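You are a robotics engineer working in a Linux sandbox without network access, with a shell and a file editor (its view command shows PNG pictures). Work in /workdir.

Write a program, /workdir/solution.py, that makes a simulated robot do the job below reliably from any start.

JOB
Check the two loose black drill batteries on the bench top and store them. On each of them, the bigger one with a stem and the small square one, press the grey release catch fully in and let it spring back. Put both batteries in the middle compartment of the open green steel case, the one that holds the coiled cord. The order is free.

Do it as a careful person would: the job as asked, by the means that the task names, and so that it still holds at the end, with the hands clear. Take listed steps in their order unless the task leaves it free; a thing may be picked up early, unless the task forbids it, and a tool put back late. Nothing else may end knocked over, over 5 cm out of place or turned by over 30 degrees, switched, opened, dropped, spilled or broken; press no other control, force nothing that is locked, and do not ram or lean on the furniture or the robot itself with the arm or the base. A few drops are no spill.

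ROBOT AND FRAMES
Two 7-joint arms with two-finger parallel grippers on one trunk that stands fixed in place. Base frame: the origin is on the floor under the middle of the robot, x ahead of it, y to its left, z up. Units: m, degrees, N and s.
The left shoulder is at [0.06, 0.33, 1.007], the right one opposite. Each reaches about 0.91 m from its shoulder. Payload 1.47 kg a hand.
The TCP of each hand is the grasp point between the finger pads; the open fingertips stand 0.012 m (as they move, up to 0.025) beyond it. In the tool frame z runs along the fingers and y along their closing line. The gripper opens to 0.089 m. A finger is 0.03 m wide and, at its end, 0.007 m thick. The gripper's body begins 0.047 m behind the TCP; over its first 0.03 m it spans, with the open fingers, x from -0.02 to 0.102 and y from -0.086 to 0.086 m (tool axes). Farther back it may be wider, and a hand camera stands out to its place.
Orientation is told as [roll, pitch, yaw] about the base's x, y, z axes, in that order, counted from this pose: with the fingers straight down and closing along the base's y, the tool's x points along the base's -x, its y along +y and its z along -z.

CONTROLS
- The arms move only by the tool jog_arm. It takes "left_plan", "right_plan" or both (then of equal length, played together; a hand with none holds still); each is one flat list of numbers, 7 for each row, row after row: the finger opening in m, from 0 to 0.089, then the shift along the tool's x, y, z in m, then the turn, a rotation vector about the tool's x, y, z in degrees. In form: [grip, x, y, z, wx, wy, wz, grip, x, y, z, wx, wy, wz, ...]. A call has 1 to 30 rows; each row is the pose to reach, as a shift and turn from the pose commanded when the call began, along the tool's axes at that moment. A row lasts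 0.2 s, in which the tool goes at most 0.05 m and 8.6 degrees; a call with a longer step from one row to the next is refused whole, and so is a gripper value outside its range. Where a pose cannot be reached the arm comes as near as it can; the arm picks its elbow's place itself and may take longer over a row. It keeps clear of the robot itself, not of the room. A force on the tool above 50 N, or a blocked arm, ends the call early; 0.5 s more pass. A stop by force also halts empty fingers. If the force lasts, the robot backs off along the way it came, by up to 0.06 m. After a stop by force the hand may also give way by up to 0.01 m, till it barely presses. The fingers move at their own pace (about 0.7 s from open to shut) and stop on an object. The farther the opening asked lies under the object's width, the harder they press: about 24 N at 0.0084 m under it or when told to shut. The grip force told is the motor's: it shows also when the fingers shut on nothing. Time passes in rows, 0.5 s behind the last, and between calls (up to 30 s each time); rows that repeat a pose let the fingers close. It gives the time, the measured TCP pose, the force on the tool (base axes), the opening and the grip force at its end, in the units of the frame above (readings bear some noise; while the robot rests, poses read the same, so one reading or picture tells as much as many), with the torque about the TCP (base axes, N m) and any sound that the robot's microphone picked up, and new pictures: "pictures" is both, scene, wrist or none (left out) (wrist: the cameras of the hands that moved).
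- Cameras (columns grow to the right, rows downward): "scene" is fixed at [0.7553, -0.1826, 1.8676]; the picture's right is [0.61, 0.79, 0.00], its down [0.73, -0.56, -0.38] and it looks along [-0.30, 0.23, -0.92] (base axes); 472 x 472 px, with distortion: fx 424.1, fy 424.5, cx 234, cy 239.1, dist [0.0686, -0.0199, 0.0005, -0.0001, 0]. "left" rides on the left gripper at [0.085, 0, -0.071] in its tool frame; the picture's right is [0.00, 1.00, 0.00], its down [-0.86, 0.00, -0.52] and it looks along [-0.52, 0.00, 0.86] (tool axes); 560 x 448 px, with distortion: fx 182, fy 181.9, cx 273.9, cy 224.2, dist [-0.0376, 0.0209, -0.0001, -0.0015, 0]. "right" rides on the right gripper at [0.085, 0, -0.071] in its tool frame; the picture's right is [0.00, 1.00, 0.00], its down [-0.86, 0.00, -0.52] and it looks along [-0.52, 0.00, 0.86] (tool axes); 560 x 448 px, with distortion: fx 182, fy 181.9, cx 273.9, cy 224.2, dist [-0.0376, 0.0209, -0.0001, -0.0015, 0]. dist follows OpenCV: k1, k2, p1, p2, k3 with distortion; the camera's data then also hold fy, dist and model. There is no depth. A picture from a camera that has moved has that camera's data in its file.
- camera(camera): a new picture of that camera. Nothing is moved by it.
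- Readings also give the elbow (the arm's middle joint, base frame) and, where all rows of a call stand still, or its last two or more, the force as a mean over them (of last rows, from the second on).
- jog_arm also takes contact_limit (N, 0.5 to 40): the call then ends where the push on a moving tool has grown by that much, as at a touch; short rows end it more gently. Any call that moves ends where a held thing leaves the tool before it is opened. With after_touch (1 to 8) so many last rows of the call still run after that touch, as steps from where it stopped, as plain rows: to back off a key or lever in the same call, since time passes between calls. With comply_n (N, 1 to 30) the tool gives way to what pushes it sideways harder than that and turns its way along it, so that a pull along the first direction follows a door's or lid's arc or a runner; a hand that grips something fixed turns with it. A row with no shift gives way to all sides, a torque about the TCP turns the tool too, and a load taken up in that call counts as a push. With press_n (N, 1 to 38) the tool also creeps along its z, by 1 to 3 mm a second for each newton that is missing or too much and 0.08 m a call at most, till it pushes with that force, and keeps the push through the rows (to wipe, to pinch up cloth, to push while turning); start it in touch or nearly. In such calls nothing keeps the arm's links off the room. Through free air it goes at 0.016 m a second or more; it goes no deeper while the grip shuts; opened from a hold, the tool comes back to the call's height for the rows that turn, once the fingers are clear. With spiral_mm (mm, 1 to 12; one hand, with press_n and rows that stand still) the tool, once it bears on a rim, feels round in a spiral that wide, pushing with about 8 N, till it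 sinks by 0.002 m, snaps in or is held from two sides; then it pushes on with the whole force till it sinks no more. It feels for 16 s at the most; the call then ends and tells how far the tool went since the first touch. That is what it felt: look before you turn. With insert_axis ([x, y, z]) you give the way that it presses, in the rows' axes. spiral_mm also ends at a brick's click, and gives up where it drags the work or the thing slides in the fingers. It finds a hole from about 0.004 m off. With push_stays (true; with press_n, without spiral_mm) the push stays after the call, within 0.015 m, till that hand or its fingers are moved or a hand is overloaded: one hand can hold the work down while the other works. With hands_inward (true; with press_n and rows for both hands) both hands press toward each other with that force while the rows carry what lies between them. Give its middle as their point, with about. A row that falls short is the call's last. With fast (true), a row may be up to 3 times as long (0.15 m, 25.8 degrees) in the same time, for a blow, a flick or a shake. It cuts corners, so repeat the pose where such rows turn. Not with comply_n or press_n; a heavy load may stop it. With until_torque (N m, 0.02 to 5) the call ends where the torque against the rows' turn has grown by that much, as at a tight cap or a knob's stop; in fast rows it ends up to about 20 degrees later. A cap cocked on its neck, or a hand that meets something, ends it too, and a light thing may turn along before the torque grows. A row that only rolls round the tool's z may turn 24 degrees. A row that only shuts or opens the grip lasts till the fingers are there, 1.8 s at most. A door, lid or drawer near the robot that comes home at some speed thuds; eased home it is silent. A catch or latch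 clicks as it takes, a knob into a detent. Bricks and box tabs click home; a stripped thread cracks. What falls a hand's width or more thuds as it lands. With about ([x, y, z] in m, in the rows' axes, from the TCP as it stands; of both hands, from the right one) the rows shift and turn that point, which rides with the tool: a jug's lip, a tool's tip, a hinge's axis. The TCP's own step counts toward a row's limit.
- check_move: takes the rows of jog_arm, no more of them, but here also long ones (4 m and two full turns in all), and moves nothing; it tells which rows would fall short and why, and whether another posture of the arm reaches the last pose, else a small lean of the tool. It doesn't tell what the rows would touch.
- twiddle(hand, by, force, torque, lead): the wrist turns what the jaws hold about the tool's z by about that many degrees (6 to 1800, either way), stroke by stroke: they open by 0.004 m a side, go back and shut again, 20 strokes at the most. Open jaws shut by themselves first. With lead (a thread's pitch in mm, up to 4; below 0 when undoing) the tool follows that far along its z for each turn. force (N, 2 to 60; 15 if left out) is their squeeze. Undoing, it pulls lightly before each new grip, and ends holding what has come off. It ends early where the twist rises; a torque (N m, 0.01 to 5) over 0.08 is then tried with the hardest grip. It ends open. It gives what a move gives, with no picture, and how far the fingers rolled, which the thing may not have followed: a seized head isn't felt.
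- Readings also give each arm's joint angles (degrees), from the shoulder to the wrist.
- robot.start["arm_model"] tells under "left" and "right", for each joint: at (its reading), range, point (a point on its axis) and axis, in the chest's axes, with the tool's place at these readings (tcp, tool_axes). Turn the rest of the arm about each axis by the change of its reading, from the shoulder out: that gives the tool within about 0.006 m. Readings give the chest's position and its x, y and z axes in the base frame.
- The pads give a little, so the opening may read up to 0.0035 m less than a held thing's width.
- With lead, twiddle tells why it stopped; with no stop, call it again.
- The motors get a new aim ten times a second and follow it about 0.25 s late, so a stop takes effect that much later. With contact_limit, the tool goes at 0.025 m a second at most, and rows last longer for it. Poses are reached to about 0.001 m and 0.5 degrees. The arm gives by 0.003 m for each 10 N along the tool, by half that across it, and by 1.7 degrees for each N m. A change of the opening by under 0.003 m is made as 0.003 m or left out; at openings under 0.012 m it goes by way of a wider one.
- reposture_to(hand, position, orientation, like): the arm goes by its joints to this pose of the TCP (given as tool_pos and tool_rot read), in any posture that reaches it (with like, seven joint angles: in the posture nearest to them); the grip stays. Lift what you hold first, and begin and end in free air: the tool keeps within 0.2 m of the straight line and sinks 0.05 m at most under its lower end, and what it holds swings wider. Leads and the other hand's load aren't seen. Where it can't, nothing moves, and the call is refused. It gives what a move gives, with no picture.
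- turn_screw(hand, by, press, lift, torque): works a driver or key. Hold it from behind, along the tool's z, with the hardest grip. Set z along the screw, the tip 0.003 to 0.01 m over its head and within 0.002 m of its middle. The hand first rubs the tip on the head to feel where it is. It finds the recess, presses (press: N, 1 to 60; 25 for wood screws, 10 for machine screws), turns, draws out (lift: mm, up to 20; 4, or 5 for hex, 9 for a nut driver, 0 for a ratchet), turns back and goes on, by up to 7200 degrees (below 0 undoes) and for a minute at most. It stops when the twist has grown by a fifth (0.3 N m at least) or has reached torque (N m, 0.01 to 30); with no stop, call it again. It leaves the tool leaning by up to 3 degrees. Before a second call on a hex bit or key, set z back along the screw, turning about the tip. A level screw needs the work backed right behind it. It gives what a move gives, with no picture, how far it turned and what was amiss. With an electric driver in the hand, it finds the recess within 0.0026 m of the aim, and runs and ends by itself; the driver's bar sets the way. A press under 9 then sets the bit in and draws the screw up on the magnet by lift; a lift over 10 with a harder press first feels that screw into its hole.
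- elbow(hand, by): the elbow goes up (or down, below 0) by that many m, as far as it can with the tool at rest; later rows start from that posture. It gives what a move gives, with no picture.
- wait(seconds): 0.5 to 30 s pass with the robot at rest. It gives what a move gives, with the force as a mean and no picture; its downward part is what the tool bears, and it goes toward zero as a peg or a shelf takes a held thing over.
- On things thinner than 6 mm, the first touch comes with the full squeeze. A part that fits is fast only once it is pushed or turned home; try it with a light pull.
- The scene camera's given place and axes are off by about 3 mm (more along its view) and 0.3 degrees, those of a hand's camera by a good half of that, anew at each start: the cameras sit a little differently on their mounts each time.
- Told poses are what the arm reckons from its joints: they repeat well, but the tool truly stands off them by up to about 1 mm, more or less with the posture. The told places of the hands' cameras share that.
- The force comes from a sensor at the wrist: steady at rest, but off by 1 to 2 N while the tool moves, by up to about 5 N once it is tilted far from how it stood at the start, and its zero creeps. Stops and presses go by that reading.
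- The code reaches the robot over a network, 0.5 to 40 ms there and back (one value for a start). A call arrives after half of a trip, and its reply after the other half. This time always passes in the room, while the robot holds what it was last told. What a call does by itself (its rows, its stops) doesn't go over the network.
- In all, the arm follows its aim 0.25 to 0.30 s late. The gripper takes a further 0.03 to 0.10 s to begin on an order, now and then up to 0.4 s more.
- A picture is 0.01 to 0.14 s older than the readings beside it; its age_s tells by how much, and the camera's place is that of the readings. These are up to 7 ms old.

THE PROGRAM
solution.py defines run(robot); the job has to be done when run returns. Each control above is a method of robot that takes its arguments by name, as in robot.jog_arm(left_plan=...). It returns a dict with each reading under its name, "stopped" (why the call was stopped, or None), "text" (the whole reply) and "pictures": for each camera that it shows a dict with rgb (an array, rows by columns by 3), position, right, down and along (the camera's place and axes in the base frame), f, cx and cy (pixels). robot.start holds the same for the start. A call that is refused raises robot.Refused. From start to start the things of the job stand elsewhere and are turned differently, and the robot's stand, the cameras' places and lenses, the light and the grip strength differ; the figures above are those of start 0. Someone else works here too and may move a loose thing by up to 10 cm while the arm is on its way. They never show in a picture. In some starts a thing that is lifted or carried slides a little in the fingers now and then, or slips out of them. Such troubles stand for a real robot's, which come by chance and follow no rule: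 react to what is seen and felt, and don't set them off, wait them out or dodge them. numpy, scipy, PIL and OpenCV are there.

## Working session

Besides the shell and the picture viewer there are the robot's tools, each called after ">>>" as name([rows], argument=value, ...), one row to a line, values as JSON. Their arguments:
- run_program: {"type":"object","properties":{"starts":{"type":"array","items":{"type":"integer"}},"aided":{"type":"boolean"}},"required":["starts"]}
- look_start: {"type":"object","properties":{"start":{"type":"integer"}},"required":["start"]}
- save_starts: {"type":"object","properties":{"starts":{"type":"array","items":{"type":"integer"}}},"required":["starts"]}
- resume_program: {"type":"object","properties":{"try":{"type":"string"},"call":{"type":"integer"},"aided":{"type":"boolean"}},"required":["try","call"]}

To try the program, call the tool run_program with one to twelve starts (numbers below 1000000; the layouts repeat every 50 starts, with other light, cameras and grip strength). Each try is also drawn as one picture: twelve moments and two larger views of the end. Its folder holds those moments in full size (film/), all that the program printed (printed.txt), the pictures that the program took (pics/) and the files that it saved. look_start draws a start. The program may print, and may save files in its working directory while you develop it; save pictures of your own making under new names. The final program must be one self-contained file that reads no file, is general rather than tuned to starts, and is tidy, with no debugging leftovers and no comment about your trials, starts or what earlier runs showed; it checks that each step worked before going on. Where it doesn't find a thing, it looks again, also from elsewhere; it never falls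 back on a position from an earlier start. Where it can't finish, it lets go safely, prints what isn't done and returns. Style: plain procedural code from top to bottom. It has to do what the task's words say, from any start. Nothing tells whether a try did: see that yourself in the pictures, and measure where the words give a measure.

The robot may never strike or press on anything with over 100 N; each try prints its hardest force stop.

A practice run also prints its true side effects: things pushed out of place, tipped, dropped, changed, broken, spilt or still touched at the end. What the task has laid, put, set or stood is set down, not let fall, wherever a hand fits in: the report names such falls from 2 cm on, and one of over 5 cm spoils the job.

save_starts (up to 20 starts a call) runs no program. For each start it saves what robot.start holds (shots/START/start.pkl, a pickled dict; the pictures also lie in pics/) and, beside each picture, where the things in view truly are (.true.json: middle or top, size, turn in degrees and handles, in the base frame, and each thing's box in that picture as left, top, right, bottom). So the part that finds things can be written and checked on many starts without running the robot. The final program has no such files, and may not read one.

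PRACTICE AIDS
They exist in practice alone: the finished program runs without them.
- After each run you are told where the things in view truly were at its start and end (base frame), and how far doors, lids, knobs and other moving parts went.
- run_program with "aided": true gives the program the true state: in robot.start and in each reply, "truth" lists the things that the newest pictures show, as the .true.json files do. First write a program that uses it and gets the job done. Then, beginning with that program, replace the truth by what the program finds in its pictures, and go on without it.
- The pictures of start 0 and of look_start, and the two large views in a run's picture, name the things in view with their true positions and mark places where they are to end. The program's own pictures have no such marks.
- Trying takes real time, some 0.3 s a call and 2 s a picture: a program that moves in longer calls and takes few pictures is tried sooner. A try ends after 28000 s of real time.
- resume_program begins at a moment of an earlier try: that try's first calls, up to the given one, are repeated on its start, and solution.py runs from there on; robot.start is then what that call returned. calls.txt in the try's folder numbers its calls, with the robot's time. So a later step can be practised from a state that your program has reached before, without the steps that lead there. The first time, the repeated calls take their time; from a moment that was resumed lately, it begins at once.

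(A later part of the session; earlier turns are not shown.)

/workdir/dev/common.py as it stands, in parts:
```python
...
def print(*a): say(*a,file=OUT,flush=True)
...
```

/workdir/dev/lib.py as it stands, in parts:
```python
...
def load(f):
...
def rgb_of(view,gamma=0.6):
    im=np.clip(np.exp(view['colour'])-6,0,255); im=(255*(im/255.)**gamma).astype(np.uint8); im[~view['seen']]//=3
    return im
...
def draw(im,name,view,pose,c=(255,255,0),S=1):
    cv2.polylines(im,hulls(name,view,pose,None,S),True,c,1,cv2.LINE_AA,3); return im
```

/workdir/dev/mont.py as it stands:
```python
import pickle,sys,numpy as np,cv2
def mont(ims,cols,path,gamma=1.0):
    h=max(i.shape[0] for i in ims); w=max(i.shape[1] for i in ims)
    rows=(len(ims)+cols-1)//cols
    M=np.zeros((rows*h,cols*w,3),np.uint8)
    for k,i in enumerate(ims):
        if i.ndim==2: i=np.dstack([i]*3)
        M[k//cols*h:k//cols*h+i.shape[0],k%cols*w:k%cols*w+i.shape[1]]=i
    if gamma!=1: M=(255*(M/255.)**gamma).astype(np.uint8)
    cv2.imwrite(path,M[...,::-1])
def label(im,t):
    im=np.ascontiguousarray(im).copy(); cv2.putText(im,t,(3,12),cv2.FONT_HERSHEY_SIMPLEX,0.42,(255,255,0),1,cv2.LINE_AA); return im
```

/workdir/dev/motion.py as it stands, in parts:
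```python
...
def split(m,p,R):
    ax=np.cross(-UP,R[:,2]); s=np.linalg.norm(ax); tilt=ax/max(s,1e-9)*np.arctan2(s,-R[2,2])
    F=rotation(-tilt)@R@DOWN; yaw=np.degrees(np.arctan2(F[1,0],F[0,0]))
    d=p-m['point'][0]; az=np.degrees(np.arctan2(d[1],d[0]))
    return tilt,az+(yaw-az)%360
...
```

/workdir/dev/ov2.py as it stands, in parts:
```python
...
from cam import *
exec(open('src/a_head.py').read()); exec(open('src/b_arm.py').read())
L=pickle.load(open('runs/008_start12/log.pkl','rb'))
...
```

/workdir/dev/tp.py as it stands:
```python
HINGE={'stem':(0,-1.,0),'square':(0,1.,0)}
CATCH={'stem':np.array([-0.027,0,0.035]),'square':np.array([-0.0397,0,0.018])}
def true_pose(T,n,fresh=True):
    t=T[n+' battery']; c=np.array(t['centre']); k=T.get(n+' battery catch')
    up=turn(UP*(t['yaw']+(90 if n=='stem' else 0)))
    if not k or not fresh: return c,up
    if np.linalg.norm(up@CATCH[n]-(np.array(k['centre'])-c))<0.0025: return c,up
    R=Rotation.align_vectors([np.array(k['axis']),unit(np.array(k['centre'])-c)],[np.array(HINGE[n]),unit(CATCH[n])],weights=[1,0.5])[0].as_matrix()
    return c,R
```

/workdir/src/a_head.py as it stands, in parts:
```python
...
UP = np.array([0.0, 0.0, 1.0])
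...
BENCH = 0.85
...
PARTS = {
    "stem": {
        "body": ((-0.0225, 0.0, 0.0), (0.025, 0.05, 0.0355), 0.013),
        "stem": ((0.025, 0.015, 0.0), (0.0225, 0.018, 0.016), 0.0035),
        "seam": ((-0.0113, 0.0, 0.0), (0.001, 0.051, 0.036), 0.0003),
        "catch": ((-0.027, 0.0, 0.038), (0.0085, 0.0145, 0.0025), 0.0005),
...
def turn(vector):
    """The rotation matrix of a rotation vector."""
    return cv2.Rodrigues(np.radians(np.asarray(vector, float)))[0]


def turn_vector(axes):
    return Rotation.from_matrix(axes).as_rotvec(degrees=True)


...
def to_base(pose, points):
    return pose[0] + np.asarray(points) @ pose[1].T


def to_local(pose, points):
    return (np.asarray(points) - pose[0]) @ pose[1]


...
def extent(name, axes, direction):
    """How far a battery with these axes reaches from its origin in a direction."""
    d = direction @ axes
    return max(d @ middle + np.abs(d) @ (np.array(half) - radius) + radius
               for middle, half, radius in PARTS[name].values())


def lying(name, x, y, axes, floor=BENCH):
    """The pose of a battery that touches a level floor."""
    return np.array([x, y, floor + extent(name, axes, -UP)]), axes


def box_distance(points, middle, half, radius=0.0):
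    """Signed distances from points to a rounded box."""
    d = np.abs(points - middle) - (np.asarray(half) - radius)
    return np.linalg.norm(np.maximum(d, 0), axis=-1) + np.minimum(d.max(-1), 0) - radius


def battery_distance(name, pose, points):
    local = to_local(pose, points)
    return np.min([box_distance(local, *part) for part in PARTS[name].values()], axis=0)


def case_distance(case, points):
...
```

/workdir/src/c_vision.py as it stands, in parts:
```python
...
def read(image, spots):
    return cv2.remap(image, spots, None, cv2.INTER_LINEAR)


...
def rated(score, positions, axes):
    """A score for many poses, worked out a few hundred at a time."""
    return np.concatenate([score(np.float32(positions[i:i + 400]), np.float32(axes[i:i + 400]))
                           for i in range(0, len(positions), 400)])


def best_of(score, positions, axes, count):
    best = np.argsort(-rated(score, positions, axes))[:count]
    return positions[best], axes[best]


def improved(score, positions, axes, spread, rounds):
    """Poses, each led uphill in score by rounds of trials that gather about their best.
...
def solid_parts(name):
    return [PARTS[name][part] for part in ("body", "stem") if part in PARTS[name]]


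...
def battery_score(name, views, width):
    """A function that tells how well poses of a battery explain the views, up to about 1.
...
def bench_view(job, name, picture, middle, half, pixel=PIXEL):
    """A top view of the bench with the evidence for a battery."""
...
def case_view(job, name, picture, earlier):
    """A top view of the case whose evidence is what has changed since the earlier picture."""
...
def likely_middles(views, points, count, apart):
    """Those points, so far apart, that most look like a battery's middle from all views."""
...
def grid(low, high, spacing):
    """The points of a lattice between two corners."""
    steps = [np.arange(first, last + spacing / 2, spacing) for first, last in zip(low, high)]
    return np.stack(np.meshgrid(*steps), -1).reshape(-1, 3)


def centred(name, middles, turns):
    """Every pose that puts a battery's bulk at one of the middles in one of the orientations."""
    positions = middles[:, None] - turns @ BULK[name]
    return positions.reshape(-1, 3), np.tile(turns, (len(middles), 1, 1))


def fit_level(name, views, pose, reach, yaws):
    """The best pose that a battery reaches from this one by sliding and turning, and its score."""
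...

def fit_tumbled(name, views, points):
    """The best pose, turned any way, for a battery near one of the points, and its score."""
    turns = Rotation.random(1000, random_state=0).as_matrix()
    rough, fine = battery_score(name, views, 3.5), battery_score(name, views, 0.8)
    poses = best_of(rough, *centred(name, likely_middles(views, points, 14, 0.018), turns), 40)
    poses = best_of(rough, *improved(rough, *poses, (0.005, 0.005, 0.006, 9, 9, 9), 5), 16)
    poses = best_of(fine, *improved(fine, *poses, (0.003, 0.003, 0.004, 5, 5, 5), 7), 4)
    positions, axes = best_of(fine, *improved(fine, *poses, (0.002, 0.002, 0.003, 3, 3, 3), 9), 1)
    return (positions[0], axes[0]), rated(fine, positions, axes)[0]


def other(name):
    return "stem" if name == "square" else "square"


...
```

```bash
cd /workdir && cat > dev/tfall.py <<'E'
exec(open('dev/lib.py').read())
S=pickle.load(open('dev/fallen.pkl','rb'))
SYM={'stem':[np.eye(3),np.diag([1,-1,-1.])],'square':[np.eye(3),np.diag([1,-1,-1.]),np.diag([-1,1,-1.]),np.diag([-1,-1,1.])]}
def err(n,p,q):
    m=np.array(PARTS[n]['body'][0]); d=(to_base(q,m)-to_base(p,m))*1000
    a=[np.linalg.norm(turn_vector(q[1]@f@p[1].T)) for f in SYM[n]]
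    return d.round(0),round(min(a)),int(np.argmin(a))
ims=[]
if __name__=='__main__':
  for s in S:
    job=dict(case=s['case'],poses={}); out=[s['run'][4:]]
    for e in s['es']+s['refs']: e['pic']['case']=e['case']
    for n in PARTS:
        p=s['poses'][n]; inside=to_local(s['case'],p[0])[1]>-0.21
        t=time.time()
        views=[case_view(job,n,e['pic'],r['pic']) for e,r in zip(s['es'],s['refs'])]
        P=to_base(job['case'],grid((-0.08,-0.2,0.025),(0.15,0.15,0.12),0.006))
        P=P[case_distance(job['case'],P)>0.012]
        q,sc=fit_tumbled(n,views,P)
        if not inside: out+=[n,f'absent {sc:.2f}']; continue
        e=err(n,p,q)
        out+=[n,*e,f'{sc:.2f}',f'{time.time()-t:.0f}s']
        job['poses'][n]=q
        if np.abs(e[0]).max()>6 or e[1]>8:
            for v in views: ims.append(label(draw(draw(rgb_of(v),n,v,p,(0,255,0)),n,v,q)[50:390,40:340],s['run']+n))
    print(*out,flush=True)
  if ims: mont(ims[:20],4,'pics/a.png')
E
cat > dev/tbfall.py <<'E'
__name__='x'
exec(open('dev/tfall.py').read())
for f in sorted(glob.glob('runs/008_*/log.pkl')):
    L=load(f)
    for i,e in enumerate(L):
        if not(e['tag'].startswith('bench') and e['tag'].endswith(' 0')): continue
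        es=L[i:i+3]; n=e['tag'].split()[1]; p=es[-1]['poses'][n]; out=[f[9:-8],n,p[1][2].round(2),round(p[0][2]-extent(n,p[1],-UP),3)]
        for m in PARTS:
            job=dict(case=e['case'],poses={other(m):es[-1]['poses'][other(m)]} if m==n=='square' else {})
            if m!=n and n=='stem': continue
            views=[bench_view(job,m,x['pic'],p[0],0.13) for x in es]
            P=p[0]*[1,1,0]+grid((-0.05,-0.05,0.872),(0.05,0.05,0.905),0.006)
            q,sc=fit_tumbled(m,views,P); q2,s2=fit_level(m,views,lying(m,p[0][0],p[0][1],np.eye(3)),0.05,range(0,360,15))
            out+=[*err(n,p,q),f'{sc:.2f}','flat',*err(n,p,q2),f'{s2:.2f}'] if m==n else [f'as stem {sc:.2f} {s2:.2f}']
        print(*out,flush=True)
E
(python dev/tfall.py > /tmp/o1 &) ; python dev/tbfall.py; sleep 45; cat /tmp/o1
```

```text
start10 square [0. 0. 1.] 0.85 as stem 0.49 0.15 [0. 2. 1.] 1 0 1.19 flat [1. 2. 0.] 0 0 1.23
start11 stem [0. 0. 1.] 0.85 [ 1. -0. -4.] 6 0 1.10 flat [-3.  1.  0.] 0 0 1.03
start11 square [0. 0. 1.] 0.85 as stem 0.51 0.17 [ 1. -1. -8.] 8 0 1.14 flat [-2. -1.  0.] 1 0 1.06
start14 stem [0. 0. 1.] 0.85 [ 2.  2. -1.] 5 0 1.14 flat [-1.  2.  0.] 0 0 1.10
start14 square [0. 0. 1.] 0.85 as stem 0.52 0.19 [ 0.  3. -1.] 3 0 1.28 flat [-0.  3.  0.] 0 0 1.29
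start16 stem [0. 0. 1.] 0.85 [ 1. -1. -1.] 6 0 1.11 flat [-2. -1.  0.] 0 0 1.06
start16 square [ 0.03  0.   -1.  ] 0.848 as stem 0.51 0.26 [-2. -1. -1.] 3 0 1.11 flat [-2. -1.  0.] 2 1 1.02
start17 square [0. 0. 1.] 0.85 as stem 0.45 0.15 [-1.  2. -0.] 0 0 1.23 flat [-1.  2.  0.] 0 0 1.31
start18 stem [0. 0. 1.] 0.85 [ 4.  1. -2.] 6 0 0.95 flat [-0.  1.  0.] 1 0 0.95
start18 stem [0. 0. 1.] 0.85 [-0. -1. -1.] 3 0 1.00 flat [-1.  1.  0.] 1 0 1.00
start6 square [0. 0. 1.] 0.85 as stem 0.53 0.16 [-0.  1. -1.] 2 0 1.22 flat [-1.  1.  0.] 0 0 1.25
start6 stem [0. 0. 1.] 0.85 [ 0.  2. -1.] 2 0 1.12 flat [-1.  2.  0.] 1 0 1.11
start6 square [0. 0. 1.] 0.85 as stem 0.48 0.21 [-0.  2.  0.] 3 0 1.21 flat [-0.  2.  0.] 1 0 1.23
start7 stem [0. 0. 1.] 0.85 [ 2. -0. -1.] 6 0 1.01 flat [-2. -0.  0.] 1 0 1.00
start9 square [0. 0. 1.] 0.85 as stem 0.48 0.15 [-1.  1. -3.] 2 0 1.19 flat [-2.  1.  0.] 2 0 1.12
start10 stem [ 1. -0.  2.] 1 0 0.96 7s square absent 0.11
start11 stem [ 1. -0. -4.] 3 0 1.02 7s square absent 0.27
start11 stem [ 1. 14. 13.] 89 1 0.61 6s square [  8.  -4. -13.] 90 0 0.29 3s
start12 stem [-0.  3.  2.] 3 0 0.66 6s square absent 0.27
start12 stem [ -5. -12.  11.] 30 1 0.55 6s square [-0.  3.  1.] 3 0 0.77 3s
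start14 stem [ 2. -2. -2.] 2 0 0.78 6s square absent 0.42
start16 stem [0. 3. 1.] 2 0 0.86 6s square absent 0.28
start17 stem [-0. -1. -1.] 1 0 0.94 6s square absent 0.27
start17 stem [-4.  7.  4.] 15 0 0.59 6s square [ 2. -1. -1.] 3 0 0.57 3s
start19 stem [ 6. -9.  3.] 15 0 0.65 6s square absent 0.42
start19 stem [ 8.  7. 12.] 13 0 0.65 6s square [-1. -0. -2.] 4 3 0.85 3s
start20 stem [-0.  0. -1.] 1 0 0.84 6s square absent 0.32
start20 stem [ 0. -0. -1.] 1 0 0.83 6s square [ 1. -1. -0.] 2 0 0.94 3s
start7 stem absent 0.42 square [ 3. -1.  1.] 10 0 0.84 3s
```

```bash
cd /workdir && python - <<'E'
s=open('src/c_vision.py').read()
a=s.index('def fit_tumbled'); b=s.index('def other(name)')
s=s[:a]+'''def resting_score(job, name, views, width):
    """Like battery_score, but less for poses that float or cut into other things."""
    score = battery_score(name, views, width)

    def with_support(positions, axes):
        gaps = battery_gaps(job, name, positions, axes)
        return score(positions, axes) - PRIOR * np.maximum(np.abs(gaps - 0.003) - 0.005, 0)
    return with_support


def fit_tumbled(job, name, views, points):
    """The best pose, turned any way, for a battery near one of the points, and its score."""
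    faces = [turn(vector) for vector in ((0, 0, 0), (180, 0, 0), (90, 0, 0), (-90, 0, 0), (0, 90, 0), (0, -90, 0))]
    turns = np.array([turn(UP * yaw) @ face for face in faces for yaw in range(0, 360, 15)])
    turns = np.vstack([turns, Rotation.random(NR, random_state=0).as_matrix()])
    middles = likely_middles(views, points, NM, APART)
    rough, closer, fine = (resting_score(job, name, views, width) for width in WIDTHS)
    positions, axes = centred(name, middles, turns)
    best = rated(rough, positions, axes).reshape(len(middles), -1).argmax(0) * len(turns) + np.arange(len(turns))
    poses = best_of(rough, positions[best], axes[best], NK)
    poses = best_of(closer, *improved(closer, *poses, (0.005, 0.005, 0.005, 7, 7, 7), 5), 14)
    poses = best_of(fine, *improved(fine, *poses, (0.003, 0.003, 0.003, 4, 4, 4), 6), 4)
    positions, axes = best_of(fine, *improved(fine, *poses, (0.002, 0.002, 0.002, 3, 3, 3), 7), 1)
    return (positions[0], axes[0]), rated(fine, positions, axes)[0]


def thing_distance(job, name, points):
    """Distances from points to the bench, the case and the battery that isn't named."""
    distances = np.minimum(case_distance(job["case"], points), points[..., 2] - BENCH)
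    pose = job["poses"].get(other(name))
    return np.minimum(distances, battery_distance(other(name), pose, points)) if pose else distances


def battery_gaps(job, name, positions, axes):
    """For many poses of a battery, its gap to other things; below 0 where it cuts into them."""
    points = positions[:, None] + CORES[name] @ axes.swapaxes(1, 2)
    return thing_distance(job, name, points).min(-1) - CORE_RADIUS


CORE_RADIUS = 0.011
CORES = {name: np.float32([middle + np.array(point) for middle, half, _ in solid_parts(name) for point in
                           itertools.product(*(np.linspace(CORE_RADIUS - h, h - CORE_RADIUS, 2 + int((h - CORE_RADIUS) / 0.012)) for h in half))])
         for name in PARTS}
PRIOR, NR, NM, APART, NK, WIDTHS = 10, 300, 45, 0.012, 50, (3.5, 2.0, 0.8)
'''+s[b:]
open('src/c_vision.py','w').write(s)

s=open('src/a_head.py').read()
s=s.replace('''    d = np.abs(points - middle) - (np.asarray(half) - radius)
    return np.linalg.norm(np.maximum(d, 0), axis=-1) + np.minimum(d.max(-1), 0) - radius''','''    x, y, z = (np.abs(points[..., i] - middle[i]) - (half[i] - radius) for i in range(3))
    outside = np.sqrt(sum(np.maximum(each, 0) ** 2 for each in (x, y, z)))
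    return outside + np.minimum(np.maximum(np.maximum(x, y), z), 0) - radius''')
open('src/a_head.py','w').write(s)
E
cat > dev/tfall.py <<'E'
import os; os.environ['OMP_NUM_THREADS']=os.environ['OPENBLAS_NUM_THREADS']='1'
exec(open('dev/lib.py').read()); cv2.setNumThreads(0)
import multiprocessing as mp
S=pickle.load(open('dev/fallen.pkl','rb'))
SYM={'stem':[np.eye(3),np.diag([1,-1,-1.])],'square':[np.eye(3),np.diag([1,-1,-1.]),np.diag([-1,1,-1.]),np.diag([-1,-1,1.])]}
def err(n,p,q):
    m=np.array(PARTS[n]['body'][0]); d=(to_base(q,m)-to_base(p,m))*1000
    a=[np.linalg.norm(turn_vector(q[1]@f@p[1].T)) for f in SYM[n]]
    return d.round(0),round(min(a)),int(np.argmin(a))
def one(s):
    job=dict(case=s['case'],poses={}); out=[s['run'][4:]]; ims=[]
    for e in s['es']+s['refs']: e['pic']['case']=e['case']
    for n in PARTS:
        p=s['poses'][n]; inside=to_local(s['case'],p[0])[1]>-0.21
        t=time.time()
        views=[case_view(job,n,e['pic'],r['pic']) for e,r in zip(s['es'],s['refs'])]
        P=to_base(job['case'],grid((-0.08,-0.2,0.025),(0.15,0.15,0.12),0.006))
        P=P[thing_distance(job,n,P)>0.015]
        q,sc=fit_tumbled(job,n,views,P)
        if not inside: out+=[n,f'absent {sc:.2f}']; continue
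        e=err(n,p,q)
        out+=[n,*e,f'{sc:.2f}',f'{time.time()-t:.0f}s']
        job['poses'][n]=q
        if np.abs(e[0]).max()>6 or e[1]>8:
            f=resting_score(job,n,views,0.8); tp=improved(f,p[0][None],p[1][None],(0.001,0.001,0.002,2,2,2),7); out+=[f'**true {rated(f,*tp)[0]:.2f}']
            for v in views: ims.append(label(draw(draw(rgb_of(v),n,v,p,(0,255,0)),n,v,q)[50:390,40:340],s['run']+n))
    return out,ims
if __name__=='__main__':
    if len(sys.argv)>1: exec(sys.argv[1])
    ims=[]
    for out,im in mp.Pool(2).imap(one,S): print(*out,flush=True); ims+=im
    if ims: mont(ims[:20],4,'pics/a.png')
E
python dev/tfall.py
```

```text
start10 stem [ 1. -0.  2.] 1 0 0.96 8s square absent 0.08
start11 stem [ 1.  0. -3.] 3 0 0.97 7s square absent 0.12
start11 stem [ 3. 26. 25.] 153 0 0.60 8s **true 0.68 square [ -16. -100.  -23.] 79 0 0.23 4s **true 0.02
start12 stem [-1.  4.  1.] 6 1 0.63 7s square absent 0.22
start12 stem [0. 4. 1.] 4 0 0.64 8s square [-0.  3.  1.] 3 0 0.94 4s
start14 stem [ 2. -2. -1.] 2 0 0.78 8s square absent 0.05
start16 stem [0. 3. 0.] 2 0 0.84 8s square absent 0.02
start17 stem [-0. -1. -1.] 1 0 0.94 8s square absent 0.10
start17 stem [-1. -0.  0.] 3 0 0.74 8s square [ 2. -1. -1.] 4 0 0.65 4s
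start19 stem [-2.  1.  2.] 2 0 0.67 8s square absent 0.17
start19 stem [ 7. -1.  9.] 8 0 0.64 8s **true 0.66 square [-1. -1. -2.] 4 3 0.85 4s
start20 stem [-0.  0. -1.] 1 0 0.84 8s square absent 0.11
start20 stem [ 0. -0. -1.] 1 0 0.83 8s square [ 1. -1. -0.] 2 0 0.94 4s
start7 stem absent 0.45 square [ 4. -2.  1.] 10 0 0.83 4s **true 0.78
start9 stem [ 2.  2. -1.] 3 0 0.59 8s square absent 0.08
```

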